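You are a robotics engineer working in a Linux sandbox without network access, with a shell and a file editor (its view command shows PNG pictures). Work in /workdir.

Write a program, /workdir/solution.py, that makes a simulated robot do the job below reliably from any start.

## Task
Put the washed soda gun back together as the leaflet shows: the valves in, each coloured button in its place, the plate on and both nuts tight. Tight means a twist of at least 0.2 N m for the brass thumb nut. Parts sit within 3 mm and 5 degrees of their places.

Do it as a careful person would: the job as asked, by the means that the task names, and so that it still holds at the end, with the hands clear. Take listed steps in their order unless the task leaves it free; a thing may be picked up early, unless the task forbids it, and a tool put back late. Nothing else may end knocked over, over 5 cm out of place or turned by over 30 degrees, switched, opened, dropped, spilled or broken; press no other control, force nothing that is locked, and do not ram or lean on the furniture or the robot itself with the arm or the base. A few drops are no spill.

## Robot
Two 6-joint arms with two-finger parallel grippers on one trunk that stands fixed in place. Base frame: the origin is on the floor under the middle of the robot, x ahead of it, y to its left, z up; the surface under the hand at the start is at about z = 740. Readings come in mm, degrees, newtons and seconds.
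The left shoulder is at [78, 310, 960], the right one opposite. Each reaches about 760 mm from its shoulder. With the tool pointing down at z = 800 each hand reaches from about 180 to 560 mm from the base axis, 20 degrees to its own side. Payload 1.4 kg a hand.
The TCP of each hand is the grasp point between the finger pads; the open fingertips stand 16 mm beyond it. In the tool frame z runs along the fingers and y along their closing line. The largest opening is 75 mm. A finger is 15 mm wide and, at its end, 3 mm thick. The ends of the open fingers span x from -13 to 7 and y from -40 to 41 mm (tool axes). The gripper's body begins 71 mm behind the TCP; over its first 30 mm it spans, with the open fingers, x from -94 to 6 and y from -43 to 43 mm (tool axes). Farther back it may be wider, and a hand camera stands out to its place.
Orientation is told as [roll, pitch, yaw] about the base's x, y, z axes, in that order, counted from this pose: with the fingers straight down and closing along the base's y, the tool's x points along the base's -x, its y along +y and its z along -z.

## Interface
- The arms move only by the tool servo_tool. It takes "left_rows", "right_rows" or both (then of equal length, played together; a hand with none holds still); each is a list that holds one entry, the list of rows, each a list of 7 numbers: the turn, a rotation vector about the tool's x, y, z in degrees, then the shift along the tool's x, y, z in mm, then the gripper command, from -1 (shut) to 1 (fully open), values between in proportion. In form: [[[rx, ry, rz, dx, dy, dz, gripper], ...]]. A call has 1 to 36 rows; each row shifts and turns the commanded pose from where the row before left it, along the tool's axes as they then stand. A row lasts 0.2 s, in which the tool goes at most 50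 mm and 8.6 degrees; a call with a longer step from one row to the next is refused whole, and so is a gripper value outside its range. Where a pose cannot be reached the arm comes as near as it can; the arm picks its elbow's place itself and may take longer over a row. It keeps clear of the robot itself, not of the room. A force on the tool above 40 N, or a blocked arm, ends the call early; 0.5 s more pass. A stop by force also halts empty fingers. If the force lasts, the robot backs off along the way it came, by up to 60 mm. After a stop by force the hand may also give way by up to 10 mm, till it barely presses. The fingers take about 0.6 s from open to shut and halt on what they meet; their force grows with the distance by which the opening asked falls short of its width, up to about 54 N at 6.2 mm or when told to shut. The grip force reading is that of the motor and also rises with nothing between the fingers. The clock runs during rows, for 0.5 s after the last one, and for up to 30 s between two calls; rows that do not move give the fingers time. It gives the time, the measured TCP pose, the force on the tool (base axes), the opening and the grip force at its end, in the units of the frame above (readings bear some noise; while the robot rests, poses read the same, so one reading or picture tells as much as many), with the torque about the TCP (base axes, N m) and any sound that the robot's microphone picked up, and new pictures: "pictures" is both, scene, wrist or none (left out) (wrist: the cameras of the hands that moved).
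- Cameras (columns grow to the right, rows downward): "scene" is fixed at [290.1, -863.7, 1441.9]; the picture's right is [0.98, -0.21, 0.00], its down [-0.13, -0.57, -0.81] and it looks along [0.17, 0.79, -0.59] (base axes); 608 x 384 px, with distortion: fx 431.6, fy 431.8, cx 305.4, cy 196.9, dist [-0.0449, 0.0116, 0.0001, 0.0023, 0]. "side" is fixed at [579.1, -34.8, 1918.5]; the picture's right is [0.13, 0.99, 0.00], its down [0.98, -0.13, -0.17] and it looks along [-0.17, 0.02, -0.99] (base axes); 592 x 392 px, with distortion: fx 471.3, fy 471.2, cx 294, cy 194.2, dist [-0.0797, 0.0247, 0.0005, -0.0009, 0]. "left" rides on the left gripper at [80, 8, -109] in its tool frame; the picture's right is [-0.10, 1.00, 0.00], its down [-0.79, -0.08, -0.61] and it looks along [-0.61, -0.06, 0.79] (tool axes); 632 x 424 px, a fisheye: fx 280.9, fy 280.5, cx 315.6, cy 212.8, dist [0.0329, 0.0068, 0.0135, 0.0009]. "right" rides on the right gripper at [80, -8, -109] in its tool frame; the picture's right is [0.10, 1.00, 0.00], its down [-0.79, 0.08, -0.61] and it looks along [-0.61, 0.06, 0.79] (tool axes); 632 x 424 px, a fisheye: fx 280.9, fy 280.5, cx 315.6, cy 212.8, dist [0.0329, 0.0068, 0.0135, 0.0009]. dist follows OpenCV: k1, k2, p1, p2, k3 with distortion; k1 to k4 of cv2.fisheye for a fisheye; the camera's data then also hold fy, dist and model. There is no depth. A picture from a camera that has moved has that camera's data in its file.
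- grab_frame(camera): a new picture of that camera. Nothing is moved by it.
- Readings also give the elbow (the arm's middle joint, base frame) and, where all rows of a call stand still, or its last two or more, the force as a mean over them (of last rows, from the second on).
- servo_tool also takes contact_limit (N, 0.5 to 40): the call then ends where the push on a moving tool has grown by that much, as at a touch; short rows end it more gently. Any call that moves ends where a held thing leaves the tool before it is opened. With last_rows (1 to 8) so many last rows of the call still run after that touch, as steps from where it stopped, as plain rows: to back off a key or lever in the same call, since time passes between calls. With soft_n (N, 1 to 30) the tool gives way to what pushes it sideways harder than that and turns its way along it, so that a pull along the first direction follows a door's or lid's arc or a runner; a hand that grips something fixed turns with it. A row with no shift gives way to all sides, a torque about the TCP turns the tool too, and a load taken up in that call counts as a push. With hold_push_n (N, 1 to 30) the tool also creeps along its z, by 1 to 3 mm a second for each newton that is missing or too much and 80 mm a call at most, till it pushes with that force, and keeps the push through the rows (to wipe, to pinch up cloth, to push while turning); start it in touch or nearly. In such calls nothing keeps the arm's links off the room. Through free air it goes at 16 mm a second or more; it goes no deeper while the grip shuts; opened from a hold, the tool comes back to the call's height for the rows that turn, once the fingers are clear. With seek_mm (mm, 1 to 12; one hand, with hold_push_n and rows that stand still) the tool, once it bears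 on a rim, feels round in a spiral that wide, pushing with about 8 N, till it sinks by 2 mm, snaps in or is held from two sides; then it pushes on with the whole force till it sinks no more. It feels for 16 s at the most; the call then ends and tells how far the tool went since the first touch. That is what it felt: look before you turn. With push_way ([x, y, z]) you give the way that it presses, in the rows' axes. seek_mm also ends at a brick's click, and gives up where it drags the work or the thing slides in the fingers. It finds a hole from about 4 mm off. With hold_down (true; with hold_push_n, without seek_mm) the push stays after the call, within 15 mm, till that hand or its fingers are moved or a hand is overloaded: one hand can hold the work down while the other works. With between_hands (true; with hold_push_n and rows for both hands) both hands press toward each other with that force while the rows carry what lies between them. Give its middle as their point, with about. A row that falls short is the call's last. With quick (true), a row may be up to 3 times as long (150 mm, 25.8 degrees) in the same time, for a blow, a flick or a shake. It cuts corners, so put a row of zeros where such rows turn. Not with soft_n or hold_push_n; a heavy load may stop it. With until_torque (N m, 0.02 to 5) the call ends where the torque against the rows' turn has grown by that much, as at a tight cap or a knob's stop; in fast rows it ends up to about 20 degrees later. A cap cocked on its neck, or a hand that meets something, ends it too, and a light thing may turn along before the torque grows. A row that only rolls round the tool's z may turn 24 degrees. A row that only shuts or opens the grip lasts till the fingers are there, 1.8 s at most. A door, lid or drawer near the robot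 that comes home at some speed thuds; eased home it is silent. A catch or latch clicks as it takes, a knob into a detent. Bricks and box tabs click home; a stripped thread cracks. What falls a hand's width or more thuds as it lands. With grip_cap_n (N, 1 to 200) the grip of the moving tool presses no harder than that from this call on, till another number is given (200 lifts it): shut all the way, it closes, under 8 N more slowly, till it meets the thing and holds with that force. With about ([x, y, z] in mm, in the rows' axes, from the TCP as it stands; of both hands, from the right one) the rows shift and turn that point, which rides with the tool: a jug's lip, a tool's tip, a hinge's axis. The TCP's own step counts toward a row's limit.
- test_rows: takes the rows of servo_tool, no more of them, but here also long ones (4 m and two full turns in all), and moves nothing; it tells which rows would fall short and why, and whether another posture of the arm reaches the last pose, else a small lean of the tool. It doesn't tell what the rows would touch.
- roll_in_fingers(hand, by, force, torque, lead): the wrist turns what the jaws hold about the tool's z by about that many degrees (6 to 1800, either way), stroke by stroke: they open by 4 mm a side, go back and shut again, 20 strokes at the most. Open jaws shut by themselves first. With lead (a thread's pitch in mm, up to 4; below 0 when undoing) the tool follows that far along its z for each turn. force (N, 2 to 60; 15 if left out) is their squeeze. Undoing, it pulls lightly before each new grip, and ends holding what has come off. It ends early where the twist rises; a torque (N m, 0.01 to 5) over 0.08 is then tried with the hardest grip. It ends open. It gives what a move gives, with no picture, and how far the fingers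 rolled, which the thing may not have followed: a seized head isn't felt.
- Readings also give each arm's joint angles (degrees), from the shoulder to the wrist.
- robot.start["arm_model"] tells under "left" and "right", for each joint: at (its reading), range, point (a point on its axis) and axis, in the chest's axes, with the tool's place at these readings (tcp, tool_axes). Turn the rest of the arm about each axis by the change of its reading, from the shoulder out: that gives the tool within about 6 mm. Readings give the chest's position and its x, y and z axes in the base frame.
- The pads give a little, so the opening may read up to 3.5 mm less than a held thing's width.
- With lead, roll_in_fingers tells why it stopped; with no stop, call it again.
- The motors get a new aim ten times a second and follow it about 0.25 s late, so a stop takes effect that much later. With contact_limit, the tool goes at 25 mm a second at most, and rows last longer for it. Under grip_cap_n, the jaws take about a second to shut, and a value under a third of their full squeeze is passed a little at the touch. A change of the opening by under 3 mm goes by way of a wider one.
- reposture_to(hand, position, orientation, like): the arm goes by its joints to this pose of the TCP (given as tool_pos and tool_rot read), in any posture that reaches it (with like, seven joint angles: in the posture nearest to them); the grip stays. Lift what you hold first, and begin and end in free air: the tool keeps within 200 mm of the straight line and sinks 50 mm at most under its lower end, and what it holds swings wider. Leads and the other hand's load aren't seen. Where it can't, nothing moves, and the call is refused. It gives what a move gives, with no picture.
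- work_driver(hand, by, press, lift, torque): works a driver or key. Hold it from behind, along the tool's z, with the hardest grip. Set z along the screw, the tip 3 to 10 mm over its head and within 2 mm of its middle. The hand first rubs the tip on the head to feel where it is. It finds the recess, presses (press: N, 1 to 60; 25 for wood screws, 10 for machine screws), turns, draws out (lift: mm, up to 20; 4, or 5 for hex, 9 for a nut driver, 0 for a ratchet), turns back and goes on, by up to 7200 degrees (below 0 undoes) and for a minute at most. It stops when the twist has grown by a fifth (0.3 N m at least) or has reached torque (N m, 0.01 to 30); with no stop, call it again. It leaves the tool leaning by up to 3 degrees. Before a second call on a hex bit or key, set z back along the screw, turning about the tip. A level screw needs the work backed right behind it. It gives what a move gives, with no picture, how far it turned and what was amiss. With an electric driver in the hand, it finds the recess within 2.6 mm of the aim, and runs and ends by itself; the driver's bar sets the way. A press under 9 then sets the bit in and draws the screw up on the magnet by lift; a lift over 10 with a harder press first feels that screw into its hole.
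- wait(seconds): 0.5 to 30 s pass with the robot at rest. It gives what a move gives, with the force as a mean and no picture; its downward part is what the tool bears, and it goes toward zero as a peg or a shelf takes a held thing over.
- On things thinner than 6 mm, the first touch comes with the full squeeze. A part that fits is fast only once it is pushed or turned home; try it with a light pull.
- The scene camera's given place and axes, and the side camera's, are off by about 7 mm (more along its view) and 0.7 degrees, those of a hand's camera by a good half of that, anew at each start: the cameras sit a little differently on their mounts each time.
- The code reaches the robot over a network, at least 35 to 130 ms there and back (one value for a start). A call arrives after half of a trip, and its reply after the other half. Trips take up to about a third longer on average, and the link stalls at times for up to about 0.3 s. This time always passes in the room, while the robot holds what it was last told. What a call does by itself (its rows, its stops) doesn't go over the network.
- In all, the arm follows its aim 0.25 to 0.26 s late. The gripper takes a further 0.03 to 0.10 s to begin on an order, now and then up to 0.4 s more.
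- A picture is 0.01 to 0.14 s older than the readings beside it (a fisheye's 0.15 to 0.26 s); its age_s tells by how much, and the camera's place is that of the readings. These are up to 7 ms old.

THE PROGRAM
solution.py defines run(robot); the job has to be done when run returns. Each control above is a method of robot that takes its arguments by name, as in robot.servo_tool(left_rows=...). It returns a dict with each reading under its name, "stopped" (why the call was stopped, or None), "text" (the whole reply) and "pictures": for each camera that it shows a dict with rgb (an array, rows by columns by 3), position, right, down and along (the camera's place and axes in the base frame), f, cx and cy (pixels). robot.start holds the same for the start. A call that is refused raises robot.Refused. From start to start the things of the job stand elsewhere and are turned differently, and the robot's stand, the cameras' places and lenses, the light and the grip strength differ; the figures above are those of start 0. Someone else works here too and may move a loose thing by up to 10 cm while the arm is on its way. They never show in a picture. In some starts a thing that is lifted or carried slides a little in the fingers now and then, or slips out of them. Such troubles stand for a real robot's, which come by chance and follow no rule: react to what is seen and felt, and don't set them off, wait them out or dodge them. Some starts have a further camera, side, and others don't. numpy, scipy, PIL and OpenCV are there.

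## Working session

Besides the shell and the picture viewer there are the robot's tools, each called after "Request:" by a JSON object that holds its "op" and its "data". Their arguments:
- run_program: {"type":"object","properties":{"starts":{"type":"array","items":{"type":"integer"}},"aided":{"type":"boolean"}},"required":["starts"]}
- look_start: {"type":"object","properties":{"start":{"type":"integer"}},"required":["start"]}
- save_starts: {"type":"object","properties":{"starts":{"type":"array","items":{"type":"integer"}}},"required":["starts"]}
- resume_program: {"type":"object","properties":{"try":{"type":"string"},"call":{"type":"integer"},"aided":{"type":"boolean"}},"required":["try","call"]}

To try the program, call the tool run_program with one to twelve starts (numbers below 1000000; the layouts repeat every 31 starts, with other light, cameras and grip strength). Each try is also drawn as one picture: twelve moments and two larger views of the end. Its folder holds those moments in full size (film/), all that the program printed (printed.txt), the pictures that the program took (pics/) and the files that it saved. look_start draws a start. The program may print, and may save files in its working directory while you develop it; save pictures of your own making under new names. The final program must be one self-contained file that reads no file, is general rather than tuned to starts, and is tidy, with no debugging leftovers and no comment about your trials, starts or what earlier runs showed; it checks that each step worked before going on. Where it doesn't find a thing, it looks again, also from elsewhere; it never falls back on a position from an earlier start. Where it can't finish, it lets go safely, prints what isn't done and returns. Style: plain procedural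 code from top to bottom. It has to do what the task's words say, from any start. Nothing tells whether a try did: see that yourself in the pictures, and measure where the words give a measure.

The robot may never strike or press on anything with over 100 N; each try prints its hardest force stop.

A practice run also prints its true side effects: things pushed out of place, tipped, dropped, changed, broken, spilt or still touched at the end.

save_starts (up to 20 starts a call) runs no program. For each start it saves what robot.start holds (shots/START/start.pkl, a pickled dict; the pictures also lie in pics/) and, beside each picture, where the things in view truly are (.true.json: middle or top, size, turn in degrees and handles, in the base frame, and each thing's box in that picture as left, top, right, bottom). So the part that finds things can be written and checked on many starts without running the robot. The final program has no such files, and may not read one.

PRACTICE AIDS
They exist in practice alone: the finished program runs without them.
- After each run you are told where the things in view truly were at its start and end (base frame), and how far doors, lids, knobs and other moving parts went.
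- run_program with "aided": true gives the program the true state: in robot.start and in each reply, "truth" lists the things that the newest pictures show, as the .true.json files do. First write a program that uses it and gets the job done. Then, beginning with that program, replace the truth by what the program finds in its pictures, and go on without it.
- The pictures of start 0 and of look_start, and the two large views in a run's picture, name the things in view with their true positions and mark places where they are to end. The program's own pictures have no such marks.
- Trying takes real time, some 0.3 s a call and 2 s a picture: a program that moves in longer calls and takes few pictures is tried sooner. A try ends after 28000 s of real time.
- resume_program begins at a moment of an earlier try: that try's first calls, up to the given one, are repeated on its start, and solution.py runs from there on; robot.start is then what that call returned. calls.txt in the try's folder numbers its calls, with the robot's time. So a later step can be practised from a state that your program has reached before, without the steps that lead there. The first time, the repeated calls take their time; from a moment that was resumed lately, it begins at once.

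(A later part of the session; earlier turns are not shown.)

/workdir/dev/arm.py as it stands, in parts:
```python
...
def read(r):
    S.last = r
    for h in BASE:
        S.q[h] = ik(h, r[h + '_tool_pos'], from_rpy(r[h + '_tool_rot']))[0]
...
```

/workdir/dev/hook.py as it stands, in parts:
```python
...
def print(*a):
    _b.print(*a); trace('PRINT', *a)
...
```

```bash
cd /workdir; cat lg; awk -F'[ /]' '$2>=186' runs/032_start19/log.txt | grep -v ' spot \| \. \|look round\|lower miss\|held\|FOUND\| sight \|take miss' | cut -c1-200 | head -70; grep -B3 -A1 blocked runs/032_start19/log.txt | cut -c1-200
```

```text
#!/bin/bash
# lg run_start from to [pattern-to-drop]
awk -F/ -v a=$2 -v b=$3 '$1>=a && $1<=b' runs/$1/log.txt | awk '/  view /{v=$NF; next} {print "v" v, $0}' | grep -v "${4:- \. }" | sed 's/  */ /g; s/\[ /[/g; s/ \]/]/g; s/np.float64//g' | cut -c1-${W:-190}
410/69   . 149 l 9 [585.6  45.  862.2] off [3.3 0.2 9.7] F [0.0, -0.3, 1.1] Mz -0.01 w 22.2 
410/69 lower miss [-0.43  1.32 -1.71] had [ 0.21  0.23 -0.02]
411/69   . 150 l 2 [585.4  44.8 860.9] off [ 3.1 -0.   8.4] F [0.1, 0.8, 3.0] Mz -0.05 w 5.2 
413/69   . 151 l 5 [584.2  42.5 862.5] off [ -7.   53.9 -61.8] F [3.0, 0.4, -4.2] Mz -0.13 w 5.2 stopped in row 5 (left hand): the arm was blocked; the commanded pose is now the measured one ('stops s
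414/69   . 152 l 0 [584.6  44.  862. ] off [-16.6  12.2 -21. ] F [2.7, -0.4, -1.1] Mz -0.07 w 5.2 take command ('stops so far', 1)
414/69 PRINT valve 1: stopped in row 5 (left hand): the arm was blocked; the commanded pose is now the measured one
415/69   . 153 l 2 [584.5  43.7 861.8] off [ 0.4  1.3 -0.7] F [0.9, 0.2, 0.1] Mz 0.0 w 17.1  ('stops so far', 1)
--
447/76   . 161 l 9 [582.4  46.1 861.9] off [1.2 1.8 8.4] F [-1.1, 0.7, 1.4] Mz -0.03 w 22.4  ('stops so far', 1)
447/76 lower miss [ 1.84 -0.04 -0.42] had [0. 0. 0.]
448/76   . 162 l 2 [582.8  46.5 861.7] off [1.6 2.3 8.3] F [-0.5, 0.5, 2.0] Mz -0.1 w 5.4  ('stops so far', 1)
450/76   . 163 l 5 [581.6  44.4 862.9] off [ -8.7  56.1 -62.3] F [3.1, 1.2, -2.8] Mz -0.06 w 5.5 stopped in row 5 (left hand): the arm was blocked; the commanded pose is now the measured one ('stops s
451/76   . 164 l 0 [582.2  45.3 862.9] off [-16.5  11.6 -20.3] F [3.2, 0.0, -1.5] Mz -0.01 w 5.4 take command ('stops so far', 2)
451/76 PRINT valve 1: stopped in row 5 (left hand): the arm was blocked; the commanded pose is now the measured one
452/76   . 165 l 2 [582.4  45.5 862.8] off [ 0.8  1.  -0.1] F [1.8, -1.4, 0.3] Mz 0.01 w 17.4  ('stops so far', 2)
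--
482/81   . 173 l 9 [582.2  45.9 862.3] off [0.7 1.5 8.8] F [0.7, 0.3, 1.4] Mz 0.0 w 21.6  ('stops so far', 2)
482/81 lower miss [ 2.3   0.28 -0.82] had [0. 0. 0.]
484/81   . 174 l 2 [582.1  46.2 861.2] off [0.6 1.8 7.7] F [-1.4, 0.8, 0.7] Mz -0.11 w 5.1  ('stops so far', 2)
486/81   . 175 l 5 [581.4  44.4 862.7] off [ -9.   56.  -62.6] F [2.9, 1.1, -3.2] Mz -0.08 w 5.8 stopped in row 5 (left hand): the arm was blocked; the commanded pose is now the measured one ('stops s
486/81   . 176 l 0 [581.7  45.7 862.1] off [-16.8  11.9 -20.9] F [-2.6, 2.3, -1.5] Mz -0.02 w 5.7 take command ('stops so far', 3)
486/81 PRINT valve 1: stopped in row 5 (left hand): the arm was blocked; the commanded pose is now the measured one
488/81   . 177 l 2 [581.9  45.6 862.3] off [ 0.5  1.1 -0.4] F [-0.7, 0.8, -0.3] Mz 0.02 w 17.5  ('stops so far', 3)
```

```bash
cd /workdir; ./lg 032_start19 186 490 ' spot \| \. \|look round\|lower miss\|held\|FOUND\| sight \|take miss' | head -70;  ./lg 032_start19 403 414 XXX
```

```text
v34 187/42 gun guess [536.6 70.1 835.42] -13.61 ('soda g', [576.0, 54.0, 804.0], 'tilt', 1, 'yaw', -19.0) None
v36 199/44 fit gun [0.35 0.19 0.09 0.28 0.18 0.11 0.98 0.42 0.41 0.72 0.38 0.46] [535.75 63.1 835.64] -18.7 ('soda g', [576.0, 54.0, 804.0], 'tilt', 1, 'yaw', -19.0)
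v37 208/45 board moved [-0.36 0.25 -0.03] [-0.01 0. 0.19] 0.5 3
v37 208/48 gun cost 25.99 barred 0 options 24
v37 208/48 drag 9.1 1 [-115. -199.19 0.] to [482.12 -97.04 838.] -96.37 blockers 4
v37 208/48 RELAY button [625.28 -49.07 748.38] 0.01 right 19.45 40.0
v39 226/49 PRINT looking the table over: the fingers did not shut on the thing as they should
v41 241/51 fit gun [0.85 0.49 0.44 0.68 0.42 0.47 0.85 0.49 0.42 0.68 0.42 0.47] [535.57 60.77 835.91] -18.88 ('soda g', [576.0, 54.0, 804.0], 'tilt', 1, 'yaw', -19.0)
v42 245/52 board moved [-0.48 0.36 -0.01] [-0. -0. -0.09] 0.43 3
v46 266/59 gun cost 26.45 barred 0 options 26
v46 266/59 drag 9.16 1 [-115. -199.19 0.] to [481.94 -99.54 838.] -96.43 blockers 4
v46 266/60 RELAY button [415.85 -175.54 758.48] 0.0 right 381.88 15.0
v49 291/61 set down 2.35 [480. -380. 748.74] 1.33
v51 302/62 RELAY valve [501.41 -240.01 763.42] 0.0 right 366.78 20.0
v55 317/64 set down 2.98 [360. -20. 763.67] 0.91
v57 329/64 RELAY button [664.09 -94.3 748.36] 0.0 right 18.89 45.0
v62 353/66 set down 3.37 [360. -80. 758.88] 1.48
v64 366/66 RELAY button [624.67 -94.86 748.36] 0.0 right 381.47 35.0
v68 386/68 set down 3.27 [340. -140. 758.95] 1.73
v71 408/69 gun [535.66 61.79 835.95] moved [0.09 1.01 0.04] tilt 0.34 0.82
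v71 414/69 PRINT valve 1: stopped in row 5 (left hand): the arm was blocked; the commanded pose is now the measured one
v73 428/71 fit gun [0.96 0.46 0.48 0.74 0.41 0.5 0.97 0.46 0.45 0.75 0.41 0.52] [533.91 60.74 838.34] -18.96 ('soda g', [576.0, 54.0, 804.0], 'tilt', 1, 'yaw', -19.0)
v74 437/72 board moved [-0.86 0.25 -0.02] [-0.02 0. 0.1] 0.45 3
v74 437/75 gun cost 25.53 barred 0 options 25
v74 437/75 drag 6.32 1 [-115. -199.19 0.] to [480.29 -99.65 838.] -96.47 blockers 0
v75 444/76 gun [534.81 61.63 837.04] moved [0.9 0.88 -1.3] tilt 0.8 0.79
v75 451/76 PRINT valve 1: stopped in row 5 (left hand): the arm was blocked; the commanded pose is now the measured one
v77 465/77 fit gun [0.91 0.45 0.5 0.72 0.4 0.48 0.92 0.41 0.48 0.73 0.4 0.5] [534.53 60.95 838.39] -18.92 ('soda g', [576.0, 54.0, 804.0], 'tilt', 1, 'yaw', -19.0)
v78 474/78 board moved [-0.48 0.25 -0.02] [-0.02 0. 0.09] 0.45 3
v78 474/80 gun cost 25.82 barred 0 options 27
v78 474/80 drag 6.33 1 [-115. -199.19 0.] to [480.91 -99.4 838.] -96.45 blockers 0
v79 480/81 gun [534.98 61.65 836.99] moved [0.46 0.7 -1.4] tilt 0.4 0.79
v79 486/81 PRINT valve 1: stopped in row 5 (left hand): the arm was blocked; the commanded pose is now the measured one
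v 403/69 . 147 r 13 [290.4 -411. 1018.5] off [-1.7 -0.6 -2.7] F [0.0, 0.0, -1.5] Mz 0.02 w 31.6 
v 408/69 . 148 l 17 [583.4 46.1 900.4] off [-1.6 0.9 4.9] F [-2.5, 1.2, 0.2] Mz 0.03 w 22.2 
v71 408/69 gun [535.66 61.79 835.95] moved [0.09 1.01 0.04] tilt 0.34 0.82
v71 410/69 . 149 l 9 [585.6 45. 862.2] off [3.3 0.2 9.7] F [0.0, -0.3, 1.1] Mz -0.01 w 22.2 
v71 410/69 lower miss [-0.43 1.32 -1.71] had [0.21 0.23 -0.02]
v71 411/69 . 150 l 2 [585.4 44.8 860.9] off [3.1 -0. 8.4] F [0.1, 0.8, 3.0] Mz -0.05 w 5.2 
v71 413/69 . 151 l 5 [584.2 42.5 862.5] off [-7. 53.9 -61.8] F [3.0, 0.4, -4.2] Mz -0.13 w 5.2 stopped in row 5 (left hand): the arm was blocked; the commanded pose is now the measured one (
v71 414/69 . 152 l 0 [584.6 44. 862.] off [-16.6 12.2 -21.] F [2.7, -0.4, -1.1] Mz -0.07 w 5.2 take command ('stops so far', 1)
v71 414/69 PRINT valve 1: stopped in row 5 (left hand): the arm was blocked; the commanded pose is now the measured one
```

```bash
cd /workdir; cat > dev/st4.py <<'EOF'
import re,sys,glob,numpy as np
def vec(s): return np.array([float(x) for x in s.replace(',',' ').split()])
for f in sorted(sum([glob.glob('/workdir/runs/%s_start*/log.txt'%r) for r in sys.argv[1:]],[])):
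    L=open(f).read().split('\n'); last=None; offs=[]; Fs=[]; drag=None
    for l in L:
        m=re.search(r'\. \d+ (\w) \d+ \[(.*?)\] off \[(.*?)\]',l)
        if m: last=(m[1],vec(m[2]),vec(m[3]))
        m=re.search(r' drag \S+ (\d) \[(.*?)\]',l)
        if m: drag=(m[1],vec(m[2])[:2].round())
        m=re.search(r' pull (\S+) \[(.*?)\].* F \[(.*?)\]',l)
        if m: offs.append(last); Fs.append(vec(m[3]))
        m=re.search(r' dragged \[(.*?)\]',l)
        if m or ('PRINT' in l and 'blocked' in l):
            offs=offs or [last]; Fs=np.array(Fs or [[0,0,0]])
            n=[np.linalg.norm(o[2]) for o in offs]; k=int(np.argmax(n))
            print(f.split('/')[3],drag,offs[0][0],offs[0][1][:2].round(),'n',len(offs),'max off',round(n[k]),offs[k][2].round(),'Fway med/max',np.median(-Fs[:,0]).round(1),(-Fs[:,0]).max().round(1),'up',np.median(-Fs[:,2]).round(1),'got',vec(m[1])[:2].round() if m else 'BLOCKED')
            offs=[]; Fs=[]
EOF
python dev/st4.py 031 032 | sed 's/array//g; s/  */ /g'
```

```text
031_start0 ('1', ([-116., -31.])) l [480. 29.] n 19 max off 56 [ 25. 37. -34.] Fway med/max 9.6 11.3 up 10.1 got [-51. -7.]
031_start0 ('1', ([-77., -21.])) l [439. 23.] n 14 max off 54 [ 26. 34. -33.] Fway med/max 9.7 10.8 up 10.2 got [-58. -13.]
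031_start0 ('1', ([-21., -21.])) l [413. 4.] n 2 max off 62 [ 22. 42. -40.] Fway med/max 6.9 10.8 up 12.6 got [-25. -25.]
031_start1 ('0', ([-150., 0.])) r [533. -68.] n 7 max off 55 [ -6. -27. -47.] Fway med/max 5.7 6.6 up 8.9 got [-150. 5.]
031_start13 ('1', ([-116., -31.])) r [530. -87.] n 10 max off 44 [ 0. -7. -43.] Fway med/max 8.8 10.9 up 11.3 got [-115. -27.]
031_start18 ('1', ([-61., -35.])) r [485. -84.] n 6 max off 35 [ 13. 9. -31.] Fway med/max 10.0 12.9 up 11.2 got [-58. -29.]
031_start18 ('0', ([ 17., -10.])) l [497. -6.] n 1 max off 74 [-34. 26. -60.] Fway med/max 7.6 7.6 up 12.7 got [ 27. -12.]
031_start18 ('0', ([ 17., -10.])) r [ 274. -226.] n 1 max off 3 [-0. 2. -2.] Fway med/max 0.0 0 up 0.0 got BLOCKED
031_start18 ('0', ([ 17., -10.])) r [ 277. -225.] n 1 max off 3 [-0. 2. -2.] Fway med/max 0.0 0 up 0.0 got BLOCKED
031_start18 ('0', ([ 17., -10.])) r [ 276. -222.] n 1 max off 3 [-0. 2. -2.] Fway med/max 0.0 0 up 0.0 got BLOCKED
031_start2 ('1', ([-121., -70.])) l [535. 115.] n 21 max off 57 [ 17. 36. -41.] Fway med/max 10.1 11.5 up 10.9 got [-42. -25.]
031_start2 ('1', ([-95., -55.])) l [505. 95.] n 18 max off 58 [ 19. 41. -37.] Fway med/max 10.5 11.2 up 10.4 got [-24. -12.]
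031_start2 ('1', ([-87., -50.])) l [491. 82.] n 9 max off 54 [ 12. 34. -40.] Fway med/max 8.3 9.8 up 9.4 got [-80. -53.]
031_start2 ('1', ([ -0., -60.])) l [429. 11.] n 3 max off 68 [-10. 45. -50.] Fway med/max 5.9 7.9 up 14.5 got [ 3. -65.]
031_start24 ('0', ([-145., 39.])) l [514. 0.] n 15 max off 50 [ 5. 12. -48.] Fway med/max 8.6 13.3 up 11.3 got [-144. 21.]
031_start26 ('1', ([-87., -50.])) l [488. 35.] n 17 max off 67 [ 20. 46. -44.] Fway med/max 9.6 10.6 up 9.8 got [-18. -7.]
031_start26 ('1', ([-78., -45.])) l [474. 32.] n 16 max off 67 [ 20. 46. -44.] Fway med/max 9.9 11.4 up 11.0 got [-36. -20.]
031_start26 ('1', ([-42., -42.])) l [453. 12.] n 5 max off 72 [ 13. 51. -50.] Fway med/max 7.1 9.8 up 9.9 got [-36. -42.]
031_start3 ('1', ([-222., -60.])) l [577. 22.] n 31 max off 71 [ 8. 43. -56.] Fway med/max 9.1 11.1 up 10.3 got [-45. -8.]
031_start3 ('1', ([-190., 0.])) l [537. 18.] n 12 max off 70 [ -8. 29. -63.] Fway med/max 8.2 9.9 up 11.8 got [-190. -0.]
031_start3 ('0', ([ 5., -19.])) l [479. 43.] n 1 max off 56 [-17. 24. -48.] Fway med/max 8.6 8.6 up 14.8 got [ 11. -36.]
031_start5 ('1', ([-95., -55.])) r [520. -68.] n 7 max off 49 [ -7. -1. -48.] Fway med/max 9.0 9.3 up 13.1 got [-98. -51.]
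031_start5 ('0', ([ 17., -10.])) r [516. -21.] n 1 max off 66 [-31. -8. -58.] Fway med/max 4.9 4.9 up 14.2 got [ 36. -21.]
031_start7 ('0', ([-155., -41.])) l [513. 21.] n 11 max off 62 [ 2. 27. -56.] Fway med/max 8.9 10.6 up 11.8 got [-162. -42.]
031_start8 ('1', ([-113., -65.])) r [515. -36.] n 10 max off 49 [ -2. -1. -48.] Fway med/max 9.6 12.2 up 12.4 got [-113. -60.]
031_start8 ('1', ([-13., -48.])) r [416. -96.] n 5 max off 42 [ 7. 34. -25.] Fway med/max 10.4 13.2 up 10.2 got [ -6. -43.]
031_start8 ('0', ([ 17., -10.])) r [475. -37.] n 1 max off 64 [-33. -12. -54.] Fway med/max 0.4 0.4 up 14.4 got [ 36. -22.]
031_start9 ('1', ([-100., -173.])) l [471. 126.] n 19 max off 65 [ 12. 51. -39.] Fway med/max 11.8 13.0 up 10.2 got [-115. -170.]
032_start1 ('0', ([-106., -28.])) r [534. -69.] n 7 max off 49 [ -3. -9. -48.] Fway med/max 7.1 8.7 up 10.7 got [-106. -20.]
032_start10 ('0', ([-113., -65.])) l [477. 65.] n 7 max off 47 [ 12. 26. -38.] Fway med/max 7.5 8.8 up 11.7 got [-120. -74.]
032_start11 ('0', ([-180., 0.])) r [556. -20.] n 15 max off 63 [ 3. -33. -53.] Fway med/max 7.5 10.1 up 10.0 got [-181. 17.]
032_start12 ('0', ([-145., 39.])) r [488. -11.] n 9 max off 58 [ 8. -34. -47.] Fway med/max 7.3 10.8 up 12.2 got [-140. 28.]
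032_start14 ('1', ([-92., -92.])) l [481. 70.] n 20 max off 71 [ 10. 55. -44.] Fway med/max 10.0 11.0 up 9.2 got [-24. -21.]
032_start14 ('1', ([-71., -71.])) l [463. 52.] n 11 max off 68 [ 8. 50. -46.] Fway med/max 8.6 9.5 up 9.9 got [-62. -68.]
032_start18 ('1', ([-61., -35.])) r [486. -86.] n 5 max off 36 [ 12. 9. -33.] Fway med/max 10.4 12.2 up 12.3 got [-60. -30.]
032_start19 ('0', ([-57., 57.])) l [520. 49.] n 5 max off 49 [ -7. 0. -48.] Fway med/max 8.1 11.5 up 11.2 got [-47. 55.]
032_start19 ('1', ([-115., -199.])) l [585. 44.] n 1 max off 29 [-17. 12. -21.] Fway med/max 0.0 0 up 0.0 got BLOCKED
032_start19 ('1', ([-115., -199.])) l [582. 45.] n 1 max off 29 [-16. 12. -20.] Fway med/max 0.0 0 up 0.0 got BLOCKED
032_start19 ('1', ([-115., -199.])) l [582. 46.] n 1 max off 29 [-17. 12. -21.] Fway med/max 0.0 0 up 0.0 got BLOCKED
032_start20 ('0', ([-145., 39.])) r [505. -53.] n 7 max off 66 [-14. -45. -46.] Fway med/max 4.7 6.9 up 7.1 got [-154. 37.]
032_start20 ('1', ([17., 10.])) l [485. 58.] n 1 max off 63 [-37. -15. -48.] Fway med/max 7.3 7.3 up 14.6 got [31. -8.]
032_start20 ('1', ([-10., 17.])) l [473. 76.] n 1 max off 37 [ -4. -13. -35.] Fway med/max 4.6 4.6 up 12.3 got [-6. 19.]
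032_start20 ('0', ([-14., 14.])) r [368. 15.] n 1 max off 43 [ 4. -21. -38.] Fway med/max 2.4 2.4 up 10.1 got [-20. 26.]
032_start20 ('0', ([ 10., -17.])) l [401. -36.] n 1 max off 53 [-15. 21. -47.] Fway med/max 9.1 9.1 up 15.2 got [ 32. -51.]
032_start20 ('0', ([-21., 21.])) r [375. -15.] n 1 max off 43 [ -0. -24. -36.] Fway med/max 0.8 0.8 up 9.9 got [-24. 21.]
032_start22 ('1', ([-106., 28.])) r [ 458. -127.] n 4 max off 37 [ 14. -24. -24.] Fway med/max 5.5 7.3 up 10.2 got [-109. 20.]
032_start22 ('0', ([10., 17.])) r [468. -17.] n 8 max off 91 [-44. -54. -59.] Fway med/max 12.2 13.0 up 9.3 got [4. 9.]
032_start22 ('1', ([-19., -5.])) r [ 381. -110.] n 2 max off 38 [ 30. 11. -19.] Fway med/max 9.6 10.1 up 13.0 got [-15. 0.]
032_start25 ('0', ([-208., -120.])) l [549. 40.] n 23 max off 77 [ 11. 49. -58.] Fway med/max 7.9 9.5 up 12.1 got [-204. -125.]
032_start25 ('0', ([-10., 39.])) r [360. -27.] n 1 max off 40 [ -8. -22. -32.] Fway med/max -0.4 -0.4 up 12.5 got [-6. 38.]
032_start28 ('1', ([-78., -45.])) r [476. -39.] n 6 max off 42 [ 10. 6. -40.] Fway med/max 9.1 9.8 up 12.0 got [-79. -43.]
032_start6 ('1', ([-180., 0.])) r [537. -25.] n 15 max off 71 [-11. -38. -58.] Fway med/max 8.4 13.0 up 12.3 got [-173. 1.]
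```

```bash
cd /workdir; ./lg 032_start19 208 228 XXX; echo; ./lg 032_start12 0 2000 ' spot ' | grep -B12 -A3 "out of reach" | cut -c1-200 | tail -22
```

```text
v 208/45 . 70 l 12 [480.6 256.4 872.1] off [1.1 1.5 3.7] F [0.2, -0.6, 0.9] Mz -0.02 w 8.4 
v37 208/45 board moved [-0.36 0.25 -0.03] [-0.01 0. 0.19] 0.5 3
v37 208/48 gun cost 25.99 barred 0 options 24
v37 208/48 drag 9.1 1 [-115. -199.19 0.] to [482.12 -97.04 838.] -96.37 blockers 4
v37 208/48 RELAY button [625.28 -49.07 748.38] 0.01 right 19.45 40.0
v37 215/48 . 71 l 11 [307.7 389.1 1018.2] off [1. -0.3 -2.2] F [-0.2, -0.6, 0.2] Mz -0.01 w 8.4 
v37 220/49 . 72 r 21 [619.6 -48.6 809.4] off [0.4 2.6 6.1] F [-3.9, -1.2, -0.2] Mz 0.0 w 28.8 
v38 220/49 sight button [640.62 -64.05 748.43] moved [15.34 -14.98 0.05] tilt 0.01 0.55 reverse 0.43 ('brown ', [641.0, -96.0, 748.0], 'tilt', 0, 'yaw', -40.0)
v38 222/49 . 73 r 9 [634.1 -64.7 764.3] off [0.9 5.3 9.1] F [-0.5, -1.1, 0.9] Mz -0.02 w 28.8 
v38 222/49 lower miss [0.46 -1.5 -0.96] had [0.33 0.3 0.17]
v38 224/49 . 74 r 2 [633.7 -63.7 764.6] off [-0.4 1. 0.3] F [1.4, 0.7, 0.5] Mz -0.02 w 28.8 
v39 224/49 sight button [639.36 -64.92 748.44] moved [-1.27 -0.87 0.01] tilt 0.0 -0.28 reverse -0.26 ('brown ', [641.0, -96.0, 748.0], 'tilt', 0, 'yaw', -40.0)
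v39 224/49 take miss [0.85 -2.48 -1.25]
v39 224/49 . 75 r 1 [634.7 -66.4 765.8] off [-0.4 0.9 1.5] F [-4.4, -2.3, 1.2] Mz 0.05 w 28.8 
v39 226/49 . 76 r 2 [636. -66.4 766.6] off [0.8 0.9 2.3] F [-0.1, 0.6, 0.2] Mz -0.01 w 0.0 
v39 226/49 PRINT looking the table over: the fingers did not shut on the thing as they should
v39 227/49 . 77 r 2 [635. -66.4 766.1] off [-0.2 0.9 1.8] F [-2.3, -1.7, 0.0] Mz 0.01 w 12.1 

v109 497/73 sight button [252.73 -83.09 748.34] moved [1.78 -1.18 -0.14] tilt 0.01 0.77 reverse 0.38 ('brown ', [255.0, -79.0, 748.0], 'tilt', 0, 'yaw', -52.0)
v109 499/73 . 225 r 9 [252.4 -83.5 762.9] off [-0.1 3.5 2.7] F [0.9, 0.7, 1.3] Mz -0.01 w 28.6 
v109 499/73 lower miss [1.43 -0.46 1.14] had [-0.2 0.98 0.23]
v109 500/73 . 226 r 2 [251.4 -83.2 762.9] off [-1. 0.3 0.1] F [0.3, 1.1, 0.4] Mz 0.02 w 28.6 
v110 500/73 sight button [253.23 -83.13 748.14] moved [0.5 -0.04 -0.2] tilt 0.01 0.62 reverse 0.32 ('brown ', [255.0, -79.0, 748.0], 'tilt', 0, 'yaw', -52.0)
v110 500/73 take miss [2.9 -0.8 0.85]
v110 500/73 REPLAN
v110 502/73 . 227 r 5 [252.2 -82.8 799.8] off [-2.6 -3.4 -4.7] F [0.8, 0.5, -1.9] Mz 0.01 w 28.6 
v110 502/73 FIT brown_button [253.23 -83.13 748.14] left 203.28 10.0 2.3
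v110 508/73 . 228 r 24 [298. -408. 1018.4] off [0.7 2.6 -4.1] F [-0.1, -0.1, -0.9] Mz 0.0 w 28.6 
v110 514/74 . 229 l 27 [255.7 -82.9 810.] off [2.1 0.1 6.5] F [-0.2, 0.0, 0.6] Mz -0.01 w 29.4 
v111 514/74 sight button [251.07 -81.64 748.11] moved [-2.16 1.49 -0.03] tilt 0.01 0.77 reverse 0.43 ('brown ', [255.0, -79.0, 748.0], 'tilt', 0, 'yaw', -52.0)
v111 516/74 . 230 l 9 [253.9 -82.7 797.3] off [5.3 -3.9 40.7] F [0.1, 0.0, -0.1] Mz -0.02 w 29.4 left hand out of reach, approached as far as the arm can ('left hand out of reach, approached
v111 517/74 . 231 l 0 [254. -81. 796.5] off [-4. 2.3 -5.5] F [0.0, 1.4, -0.1] Mz 0.0 w 29.4 take command
v111 517/74 PRINT brown button: left hand out of reach, approached as far as the arm can
v111 518/74 . 232 l 5 [254.6 -81.3 832.9] off [-0.9 2.9 -7.8] F [-0.3, 1.0, -1.6] Mz -0.02 w 29.4 
v111 522/74 . 233 l 11 [420.9 24.6 945.] off [0.8 1.6 -7.5] F [-1.5, 0.5, -0.6] Mz -0.01 w 8.9 
v112 526/74 . 234 l 18 [305. 388.3 1021.9] off [2.8 -1.4 -0.8] F [0.7, -0.8, -1.0] Mz 0.02 w 8.9 
```

```bash
cd /workdir; cat dev/st1.py | head -30; python dev/st1.py 032 | cut -c1-260
```

```text
import sys,glob,re
# per step: number of puts, homes, duration
for d in sorted(glob.glob('/workdir/runs/%s_start*'%sys.argv[1]),key=lambda s:int(s.split('start')[1])):
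    out=[];cur=None
    for l in open(d+'/log.txt'):
        w=l.split()
        if len(w)<2 or '/' not in w[0]: continue
        t=int(w[0].split('/')[0])
        if w[1]=='STEP': cur=dict(n=' '.join(w[2:]),t=t,put=0,home=0,low=0,rel=0,tr=0); out.append(cur)
        elif cur:
            if w[1]=='put': cur['put']+=1
            if w[1]=='home': cur['home']+=1
            if w[1]=='lower': cur['low']+=1
            if w[1]=='RELAY': cur['rel']+=1
            if w[1]=='PRINT' and 'done' not in l: cur['tr']+=1
    print(d.split('/')[-1][4:],out and out[0]['t'],' '.join('%s%d/%d%s%s'%(c['n'][0] if 'button' not in c['n'] else 'B',c['put'],c['home'],'r'*c['rel'],'!'*c['tr']) for c in out if c['n'][0]!='t'))
start1 189 v2/1 v1/1 v1/1 v1/1 v1/1 v2/1r B1/1 B1/1 B1/1 B1/1 B1/1 B1/1 p1/1 n1/1 n2/1
start6 211 v1/1 v2/1 v1/1 v2/1 v1/1 v2/1r B1/1 B1/1 B1/1 B1/1 B1/1 B2/1 p1/2 n2/1 n1/1
start10 263 v1/1 v3/1 v1/1 v1/1 v1/1 v1/1 B1/1 B1/1 B1/1 B1/1 B1/1 B1/1 p1/1 n1/1 n1/1rr
start11 281 v1/1 v1/1 v1/1 v2/1 v2/1 v1/1 B1/1 B1/1 B1/1 B2/1 B2/1 B2/1 p1/1 n1/1 n1/1
start12 247 v1/1 v3/1 v1/1 v3/1 v3/1 v1/1 B1/1 B0/0! B1/1 B1/1 B1/1 B1/1 B1/1 p1/2 n0/0! n1/1 n1/1
start14 283 v1/1 v2/1 v1/1 v1/1 v1/1 v1/1 B1/1 B1/1 B1/1 B1/1 B1/1 B1/1 p2/1 n1/1 n1/1
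start18 173 v2/1 v3/1 v2/1 v1/1 v1/1 v1/1 B1/1 B1/1 B1/1 B1/1 B1/1r B2/1 p1/1 n1/1 n1/1
start19 [] 
start20 462 v1/1 v1/1 v1/1 v1/1 v2/1 v3/1 B1/1 B1/1 B1/1 B1/1 B1/1r B1/1 p0/0! p1/1 n1/1 n1/1
start22 355 v1/1 v1/1 v1/1 v2/1 v2/1 v1/2 B1/1 B0/0! B1/1rr B1/1 B1/1 B1/1 B2/1 p3/1 n1/1 n1/1
start25 376 v2/1 v1/1 v1/0! v2/1 v0/0! v1/1r v15/0r! v1/1 v0/0! v2/1r B1/1 B1/1 B2/1 B2/1 B1/1 B1/1 p13/1 n1/1 n2/1
start28 248 v2/1 v1/1 v1/1 v1/1 v2/1r v2/1r B1/1 B1/1 B1/1 B1/1 B1/1 B1/1 p4/1 n1/1 n2/3
```

```bash
cd /workdir; grep -n "STEP\|PRINT" runs/032_start25/log.txt | cut -c1-100 | tr '\n' ';' | sed 's/  */ /g'; echo; ./lg 032_start25 360 640 ' spot \| \. \|look round\|lower miss\|held sc\|FOUND\|take miss' | cut -c1-215
```

```text
418:376/178 STEP valve 1;473:407/180 STEP valve 2;520:434/182 STEP valve 3;561:458/183 PRINT valve 3: the gun is not where it was;935:857/353 STEP valve 2;991:891/355 STEP valve 3;996:896/357 PRINT valve 3: a valve is not where it was;1413:1352/702 STEP valve 3;1495:1448/707 STEP valve 4;1679:1572/714 PRINT valve 4: the valve does not go on;1854:1744/806 STEP valve 5;1902:1777/808 STEP valve 6;1914:1787/809 PRINT valve 6: the fingers did not shut on the thing as they should;1959:1822/822 STEP valve 6;2039:1887/826 STEP blue button;2118:1949/829 STEP brown button;2168:1977/831 STEP yellow button;2224:2010/833 STEP green button;2286:2048/836 STEP red button;2334:2076/839 STEP orange button;2382:2107/841 STEP plate;2629:2279/858 STEP nut 1;2678:2312/861 STEP tightening nut 1;2860:2572/863 STEP nut 2;2923:2612/866 STEP tightening nut 2;3130:2894/868 PRINT done;
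v45 366/176 fit gun [0.23 0.12 0.09 0.15 0.11 0.12 0.27 0.24 0.15 0.24 0.3 0.15] [402.28 -37.4 836.22] 110.89 ('soda g', [445.0, -41.0, 804.0], 'tilt', 1, 'yaw', 20.0)
v46 376/177 board moved [-1.7 -0.69 -0.02] [-0.01 0.01 -0.07] 0.49 3
v46 376/178 gun cost 11.27 barred 0 options 0
v46 376/178 STEP valve 1
v46 376/178 FIT valve_1 [371.92 179.31 763.45] left 337.24 20.0 0.08
v47 380/179 sight valve [370.52 180.01 763.36] moved [-1.4 0.71 -0.08] tilt 0.0 0.7 reverse 0.17 ('gun va', [372.0, 174.0, 763.0], 'tilt', 0, 'yaw', 112.0)
v48 383/179 sight valve [370.61 179.65 763.24] moved [0.09 -0.36 -0.13] tilt 0.01 0.88 reverse 0.31 ('gun va', [372.0, 174.0, 763.0], 'tilt', 0, 'yaw', 112.0)
v49 386/179 held [4.6 -0.21 23.97] axis [-0.35 0. -0.94] moved [0.09 -0.21 0.07] 0 at [370.87 179.72 800.08] ('gun va', [372.0, 174.0, 800.0], 'tilt', 1, 'yaw', 112.0)
v50 390/179 held [4.61 -0.3 24.01] axis [-0.37 0. -0.93] moved [0.01 -0.09 0.04] 0 at [400.13 -69.39 883.68] ('gun va', [400.0, -77.0, 884.0], 'tilt', 1, 'yaw', 85.0)
v50 390/179 gun [401.87 -35.28 835.88] moved [-0.41 2.13 -0.35] tilt 0.61 0.37
v51 393/179 held [4.55 -0.25 24.02] axis [-0.37 0. -0.93] moved [-0.07 0.05 0.01] 0 at [398.49 -66.55 858.4] ('gun va', [398.0, -73.0, 859.0], 'tilt', 1, 'yaw', 85.0)
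v51 393/179 gun [401.48 -35.97 835.9] moved [-0.39 -0.69 0.02] tilt 0.61 0.46
v51 393/179 off seat [-9.36 0.79] over entry 9.32 tilt 0.39 yaw -159.06
v51 396/179 put 0 arm miss [-0.87 0.13 -7.3]
v52 397/179 held [4.54 -0.22 24.05] axis [-0.37 0. -0.93] moved [-0.01 0.03 0.03] 0 at [398.98 -68.11 849.22] ('gun va', [399.0, -75.0, 850.0], 'tilt', 2, 'yaw', 85.0)
v52 397/179 gun [400.98 -35.73 836.01] moved [-0.5 0.24 0.12] tilt 0.59 0.45
v52 397/179 off seat [-8.48 0.38] over entry 0.01 tilt 0.54 yaw -158.81
v52 401/179 put 0 arm miss [0.52 -0.88 -1.67]
v53 402/179 held [4.54 -0.26 24.09] axis [-0.38 0. -0.93] moved [0.01 -0.04 0.04] 0 at [397.93 -65.27 842.55] ('gun va', [397.0, -72.0, 843.0], 'tilt', 2, 'yaw', 85.0)
v53 402/179 gun [401.5 -34.67 836.34] moved [0.52 1.06 0.32] tilt 0.58 0.43
v53 402/179 off seat [-3.39 0.31] over entry -6.99 tilt 0.09 yaw -159.07
v54 404/180 held [4.61 -0.26 24.17] axis [-0.38 0. -0.93] moved [0.07 0. 0.07] 0 at [397.98 -66.32 832.49] ('gun va', [398.0, -73.0, 833.0], 'tilt', 2, 'yaw', 85.0)
v54 404/180 gun [401.28 -35.14 836.43] moved [-0.22 -0.47 0.1] tilt 0.57 0.37
v54 404/180 off seat [-0.35 0.13] over entry -17.15 tilt 0.25 yaw -158.91
v54 404/180 home 3 aside -0.15 high 0.26 along 0.25
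v55 407/180 gun [402.27 -35.54 836.15] moved [0.99 -0.4 -0.28] tilt 0.61 0.37
v55 407/180 seated 0.5 ('gun va', [398.0, -73.0, 833.0], 'tilt', 1, 'yaw', 85.0) ('soda g', [445.0, -41.0, 804.0], 'tilt', 1, 'yaw', 20.0)
v55 407/180 STEP valve 2
v55 407/180 FIT valve_2 [405.21 261.12 763.47] left -8.02 15.0 0.06
v56 411/180 sight valve [404.36 262.36 763.43] moved [-0.85 1.24 -0.04] tilt 0.01 0.72 reverse 0.19 ('gun va', [406.0, 256.0, 763.0], 'tilt', 0, 'yaw', 122.0)
v57 414/180 sight valve [404.18 261.7 763.23] moved [-0.18 -0.66 -0.2] tilt 0.01 0.86 reverse 0.23 ('gun va', [406.0, 256.0, 763.0], 'tilt', 0, 'yaw', 122.0)
v58 418/181 held [3.77 0.05 24.] axis [-0.27 -0. -0.96] moved [-0.28 0.05 -0.15] 0 at [405.2 261.27 800.57] ('gun va', [407.0, 256.0, 800.0], 'tilt', 0, 'yaw', 122.0)
v59 421/181 held [3.4 0.06 23.76] axis [-0.27 -0. -0.96] moved [-0.37 0.01 -0.24] 0 at [389.87 -39.88 881.19] ('gun va', [389.0, -47.0, 882.0], 'tilt', 1, 'yaw', 80.0)
v59 421/181 gun [401.95 -35.11 835.69] moved [-0.32 0.43 -0.46] tilt 0.62 0.36
v60 425/181 held [3.48 0.07 23.79] axis [-0.27 -0. -0.96] moved [0.08 0. 0.03] 0 at [389.4 -38.6 858.24] ('gun va', [389.0, -45.0, 859.0], 'tilt', 1, 'yaw', 80.0)
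v60 425/181 gun [401.27 -34.87 836.31] moved [-0.68 0.24 0.62] tilt 0.6 0.29
v60 425/181 off seat [-6.88 1.7] over entry 8.45 tilt 0.13 yaw -159.58
v60 427/181 put 0 arm miss [0.05 0.62 -0.98]
v61 428/181 held [3.57 0.06 23.88] axis [-0.27 -0. -0.96] moved [0.1 -0. 0.09] 0 at [387.86 -39.98 842.99] ('gun va', [388.0, -46.0, 843.0], 'tilt', 1, 'yaw', 80.0)
v61 428/181 gun [401.24 -35.33 836.1] moved [-0.03 -0.45 -0.21] tilt 0.62 0.3
v61 428/181 off seat [-2.78 -0.19] over entry -6.59 tilt 0.39 yaw -159.79
v62 431/181 held [3.67 0.04 23.95] axis [-0.27 -0. -0.96] moved [0.1 -0.02 0.07] 0 at [388.13 -39.61 832.28] ('gun va', [388.0, -46.0, 833.0], 'tilt', 0, 'yaw', 80.0)
v62 431/181 gun [401.3 -34.77 836.13] moved [0.06 0.56 0.04] tilt 0.61 0.24
v62 431/181 off seat [-0.16 -0.15] over entry -17.34 tilt 0.18 yaw -159.8
v62 431/181 home 3 aside 0.13 high 0.05 along 0.25
v63 434/181 gun [402.04 -35.5 835.58] moved [0.73 -0.73 -0.55] tilt 0.61 0.34
v63 434/181 seated 0.55 ('gun va', [388.0, -46.0, 833.0], 'tilt', 1, 'yaw', 80.0) ('soda g', [445.0, -41.0, 804.0], 'tilt', 1, 'yaw', 20.0)
v63 434/182 STEP valve 3
v63 434/182 FIT valve_3 [520.48 229.27 763.5] left -8.41 15.0 0.1
v64 438/182 sight valve [519.66 230.27 763.47] moved [-0.83 0.99 -0.03] tilt 0.02 0.85 reverse 0.21 ('gun va', [521.0, 223.0, 763.0], 'tilt', 0, 'yaw', 36.0)
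v65 441/182 sight valve [519.66 229.16 763.48] moved [-0. -1.1 0.01] tilt 0.02 0.74 reverse 0.27 ('gun va', [521.0, 223.0, 763.0], 'tilt', 0, 'yaw', 36.0)
v66 445/183 held [5.68 0.34 24.05] axis [-0.27 -0. -0.96] moved [-0.4 0.34 -0.24] 0 at [519.24 229.04 798.2] ('gun va', [520.0, 223.0, 797.0], 'tilt', 1, 'yaw', 36.0)
v67 448/183 held [5.76 0.36 24.07] axis [-0.27 -0. -0.96] moved [0.08 0.01 0.02] 0 at [380.37 -14.31 879.62] ('gun va', [380.0, -21.0, 880.0], 'tilt', 2, 'yaw', 1.0)
v67 448/183 gun [401.26 -33.39 836.18] moved [-0.77 2.11 0.6] tilt 0.58 0.31
v68 452/183 held [5.84 0.41 24.17] axis [-0.26 -0. -0.96] moved [0.08 0.05 0.1] 0 at [378.34 -10. 857.84] ('gun va', [378.0, -17.0, 858.0], 'tilt', 2, 'yaw', 2.0)
v68 452/183 gun [401. -34.38 836.34] moved [-0.26 -0.99 0.16] tilt 0.59 0.24
v68 452/183 off seat [-4.76 2.04] over entry 7.74 tilt 0.15 yaw -149.71
v68 454/183 put 0 arm miss [0.09 0.12 0.59]
v69 455/183 held [5.83 0.37 24.15] axis [-0.26 -0. -0.96] moved [-0.01 -0.04 -0.02] 0 at [378.75 -12.62 841.94] ('gun va', [379.0, -19.0, 843.0], 'tilt', 2, 'yaw', 2.0)
v69 455/183 gun [401.27 -35.47 836.14] moved [0.27 -1.09 -0.2] tilt 0.6 0.21
v69 455/183 off seat [-1.76 1.52] over entry -7.98 tilt 0.12 yaw -150.99
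v70 458/183 held [6.03 0.41 24.3] axis [-0.26 -0. -0.96] moved [0.2 0.04 0.15] 0 at [376.18 -9.92 826.08] ('gun va', [376.0, -16.0, 827.0], 'tilt', 2, 'yaw', 2.0)
v70 458/183 gun [400.54 -35.33 836.3] moved [-0.74 0.14 0.17] tilt 0.6 0.16
v70 458/183 PRINT valve 3: the gun is not where it was
v70 460/183 set down 1.0 [400. 300. 763.48] 0.31
v72 472/184 sight valve [399.65 300.06 763.39] moved [0.2 -0.35 -0.07] tilt 0.01 0.74 reverse 0.19 ('gun va', [401.0, 294.0, 763.0], 'tilt', 0, 'yaw', 43.0)
v74 484/186 fit gun [0.38 0.31 0.29 0.18 0.17 0.17 0.37 0.4 0.28 0.7 0.3 0.37] [420.36 -44.8 835.05] 19.86 ('soda g', [445.0, -41.0, 804.0], 'tilt', 1, 'yaw', 20.0)
v75 492/186 board moved [-1.45 0.31 -0.02] [-0.01 0.01 -0.1] 0.47 3
v75 492/187 OFF valve 2
v77 504/189 refind plate [(0.8060672297672787), (0.46418329961959237), (0.34595547223357204), (0.14081411142009556)] [449.51 160.33 759.9] 0.06
```

```bash
cd /workdir; ./lg 032_start25 255 367 ' spot \|look round\|lower miss\|held sc\|FOUND\|take miss' | grep -v "pull\|slack\| l [56] " | cut -c1-215 | tail -32; cat dev/r.py dev/s2.py
```

```text
v36 278/172 . 58 l 16 [391.9 33.2 818.7] off [1.2 -2.6 4.4] F [1.3, -1.0, -0.3] Mz 0.01 w 28.6 
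v37 278/172 sight button [391.21 34.99 758.48] moved [-1.3 0.76 -0.04] tilt 0.01 0.48 reverse 0.18 ('orange', [392.0, 28.0, 758.0], 'tilt', 0, 'yaw', 58.0)
v37 280/172 . 59 l 9 [389.1 36.4 774.3] off [3.9 -0.5 5.9] F [-0.1, 0.1, 0.2] Mz 0.01 w 28.6 
v37 281/172 . 60 l 2 [390. 37.3 775.] off [0.9 0.9 0.7] F [-0.3, -0.4, -1.2] Mz -0.02 w 28.6 
v38 281/173 sight button [392.33 35.39 758.14] moved [1.11 0.4 -0.35] tilt 0.01 0.63 reverse 0.32 ('orange', [392.0, 28.0, 758.0], 'tilt', 0, 'yaw', 58.0)
v38 283/173 . 61 l 2 [389.6 36.8 775.1] off [0.5 0.4 0.8] F [-1.6, 0.2, 1.0] Mz 0.01 w 15.7 
v39 284/173 held [2.4 -0.31 16.75] axis [-0.34 0. -0.94] moved [-0.6 -0.31 -0.23] 0 at [391.87 34.55 794.56] ('orange', [392.0, 28.0, 794.0], 'tilt', 3, 'yaw', 57.0)
v39 284/173 set down 0.85 [480. 300. 758.58] 0.42
v39 288/173 . 63 l 13 [479.2 300.4 825.5] off [2.7 0.1 5.3] F [-0.4, 0.8, 0.9] Mz -0.01 w 15.6 
v40 290/173 . 64 l 9 [475.1 299.4 783.] off [1.8 1.4 5.8] F [0.1, 0.0, 0.9] Mz -0.02 w 15.6 
v40 293/173 . 65 l 12 [476.7 301.4 775.3] off [7. 0.7 9.3] F [0.7, -0.5, 2.3] Mz -0.02 w 15.6 
v40 294/173 . 66 l 2 [476.9 301. 775.8] off [0.2 -0.4 0.5] F [-0.2, -0.5, 0.1] Mz 0.03 w 30.7 
v41 296/173 sight button [481.29 300.62 758.4] moved [1.25 -0.53 -0.11] tilt 0.01 0.76 reverse 0.38 ('orange', [482.0, 294.0, 758.0], 'tilt', 0, 'yaw', 98.0)
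v41 300/173 . 68 l 13 [565. 62.1 902.2] off [-0.8 1. 4.9] F [-0.9, 0.8, -0.3] Mz 0.01 w 21.6 
v42 300/173 gun [621.96 31.69 836.37] moved [-0.78 0. -0.04] tilt 1.67 0.61
v42 303/173 . 69 l 9 [565.9 61.3 860.7] off [3.2 1.4 6.2] F [2.4, -1.6, 0.6] Mz -0.03 w 21.6 
v42 304/173 . 70 l 2 [565.5 60.2 860.5] off [2.9 0.3 5.9] F [0.2, 1.0, 1.0] Mz 0.04 w 4.9 
v42 310/174 . 74 l 4 [524.2 50.1 862.6] off [-21.3 -32.3 -17.4] F [-3.1, -4.9, -1.4] Mz -0.06 w 5.0 
v42 313/174 . 76 l 4 [496.2 3.5 863.5] off [-11.6 44.2 -36.9] F [-1.8, 6.7, -3.6] Mz 0.03 w 5.0 
v42 316/174 . 78 l 4 [498.2 36.2 862.6] off [-10.3 -28.8 -9.6] F [-0.3, -7.8, -1.4] Mz 0.02 w 5.0 
v42 319/174 . 80 l 4 [475.2 -2.2 865.4] off [-8.1 57. -39.8] F [-4.3, 10.7, -6.4] Mz 0.04 w 5.2 
v42 322/174 . 82 l 4 [470.2 13.7 864.3] off [-2.9 -33.4 -2.2] F [4.1, -9.8, -4.9] Mz -0.04 w 5.2 
v42 326/174 . 84 l 4 [444.4 -27.8 864.6] off [-14.4 46.9 -42.5] F [-4.5, 8.6, -6.2] Mz 0.0 w 5.1 
v42 349/174 dragged [-204.22 -124.97 0.] of [-207.85 -120. 0.]
v42 352/174 . 100 l 8 [361. -60.8 859.3] off [0.1 3. -2.9] F [-2.2, 1.8, -2.9] Mz 0.07 w 5.0 
v42 352/174 . 101 l 2 [361.3 -60.6 859.2] off [0.3 0.2 -0.1] F [-0.9, -0.5, -0.2] Mz 0.06 w 5.0 
v42 354/174 . 102 l 2 [361. -60.9 859.1] off [0.1 -0.1 -0.2] F [0.2, 0.5, 0.1] Mz 0.0 w 26.0 
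v42 356/174 . 103 l 7 [361.5 -61.4 900.9] off [-1. 1.4 -8.4] F [0.5, -0.9, -0.8] Mz 0.01 w 26.0 
v43 356/174 gun guess [423.28 -52.08 836.37] 11.83 ('soda g', [445.0, -41.0, 804.0], 'tilt', 1, 'yaw', 20.0) None
v44 362/174 . 105 l 17 [301.5 389.2 1020.6] off [3.2 0.8 -1.1] F [1.4, -0.2, 0.6] Mz 0.0 w 7.8 
v44 366/175 . 106 r 17 [409.1 -78.7 953.2] off [-1.1 -2.4 1.5] F [0.4, 0.1, 0.6] Mz 0.01 w 6.8 
v45 366/176 fit gun [0.23 0.12 0.09 0.15 0.11 0.12 0.27 0.24 0.15 0.24 0.3 0.15] [402.28 -37.4 836.22] 110.89 ('soda g', [445.0, -41.0, 804.0], 'tilt', 1, 'yaw', 20.0)
from h import *
def rview(run,n):
    v,st=pickle.load(open('/workdir/runs/%s/views/%03d.pkl'%(run,n),'rb')); v['rgb']=cv2.imdecode(v['rgb'],1); v.setdefault('area',open_area(v,7)); return v,st
def restore(st):
    for k,x in st.items(): setattr(job,k,x)
def rviews(run):
    N=len(glob.glob('/workdir/runs/%s/views/*'%run)); return [rview(run,n) for n in range(1,N+1)]
def truth_of(V):
    T={}
    for v in V:
        for t in v.get('truth') or []: T[(t['name'],tuple(t['centre']))]=t
    return [dict(t,kind=kind_of(t)) for t in T.values() if kind_of(t)]
def cropped(v,t,n=34,sc=3,both=True):
    u=project(v,t['p']); im=cv2.copyMakeBorder(v['rgb'][...,::-1],n,n,n,n,0); x,y=np.clip(np.rint(u).astype(int),0,[631,423])
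    a=cv2.resize(im[y:y+2*n,x:x+2*n],None,fx=sc,fy=sc,interpolation=cv2.INTER_CUBIC); b=a.copy()
    rows=edges_of(t,v); rows=rows[in_sight(v,open_area(v,2),rows[:,:3],[t]+t['riders'])]
    for q in (project(v,rows[:,:3])-[x-n,y-n]+.5)*sc-.5:
        i,j=np.rint(q).astype(int)
        if 0<=i<len(a) and 0<=j<len(a): b[j,i]=(0,255,0) if t['kind']!='button' else (255,0,255)
    return np.hstack([a,b]) if both else b
_restore=restore
def restore(st):
    _restore(st)
    if 'offsets' in st: job.errors={h:np.array([st['offsets'][h]+[0,.6,.2,0,0,0],-STANCE]) for h in HANDS}
from r import *
# s2.py run:n run:n ... whole views with things drawn
ims=[]
for a in sys.argv[1:]:
    run,n=a.split(':'); n=int(n)
    v,st=rview(run,n)
    try: st2=rview(run,n+1)[1]
    except Exception: st2=st
    restore(st); aim(v); T=list(st['loose'])+[st['gun'],st['board']]
    if st['held']: T.append(new_thing(st['held']['kind'],place_on(v,st['grip']['p']),v['R']@st['grip']['R']))
    im=draw(v,T,1,mask=False) if os.environ.get('RAW') is None else v['rgb'][...,::-1].copy()
    cv2.putText(im,a,(2,14),0,.5,(0,0,255)); ims.append(im)
mont(ims,2,'/workdir/v/a.png')
```

```bash
cd /workdir/dev; rm -f ../v/a.png; python s2.py 032_start25:43 032_start25:44 032_start25:45 032_start25:46
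```

```text
(no output)
```

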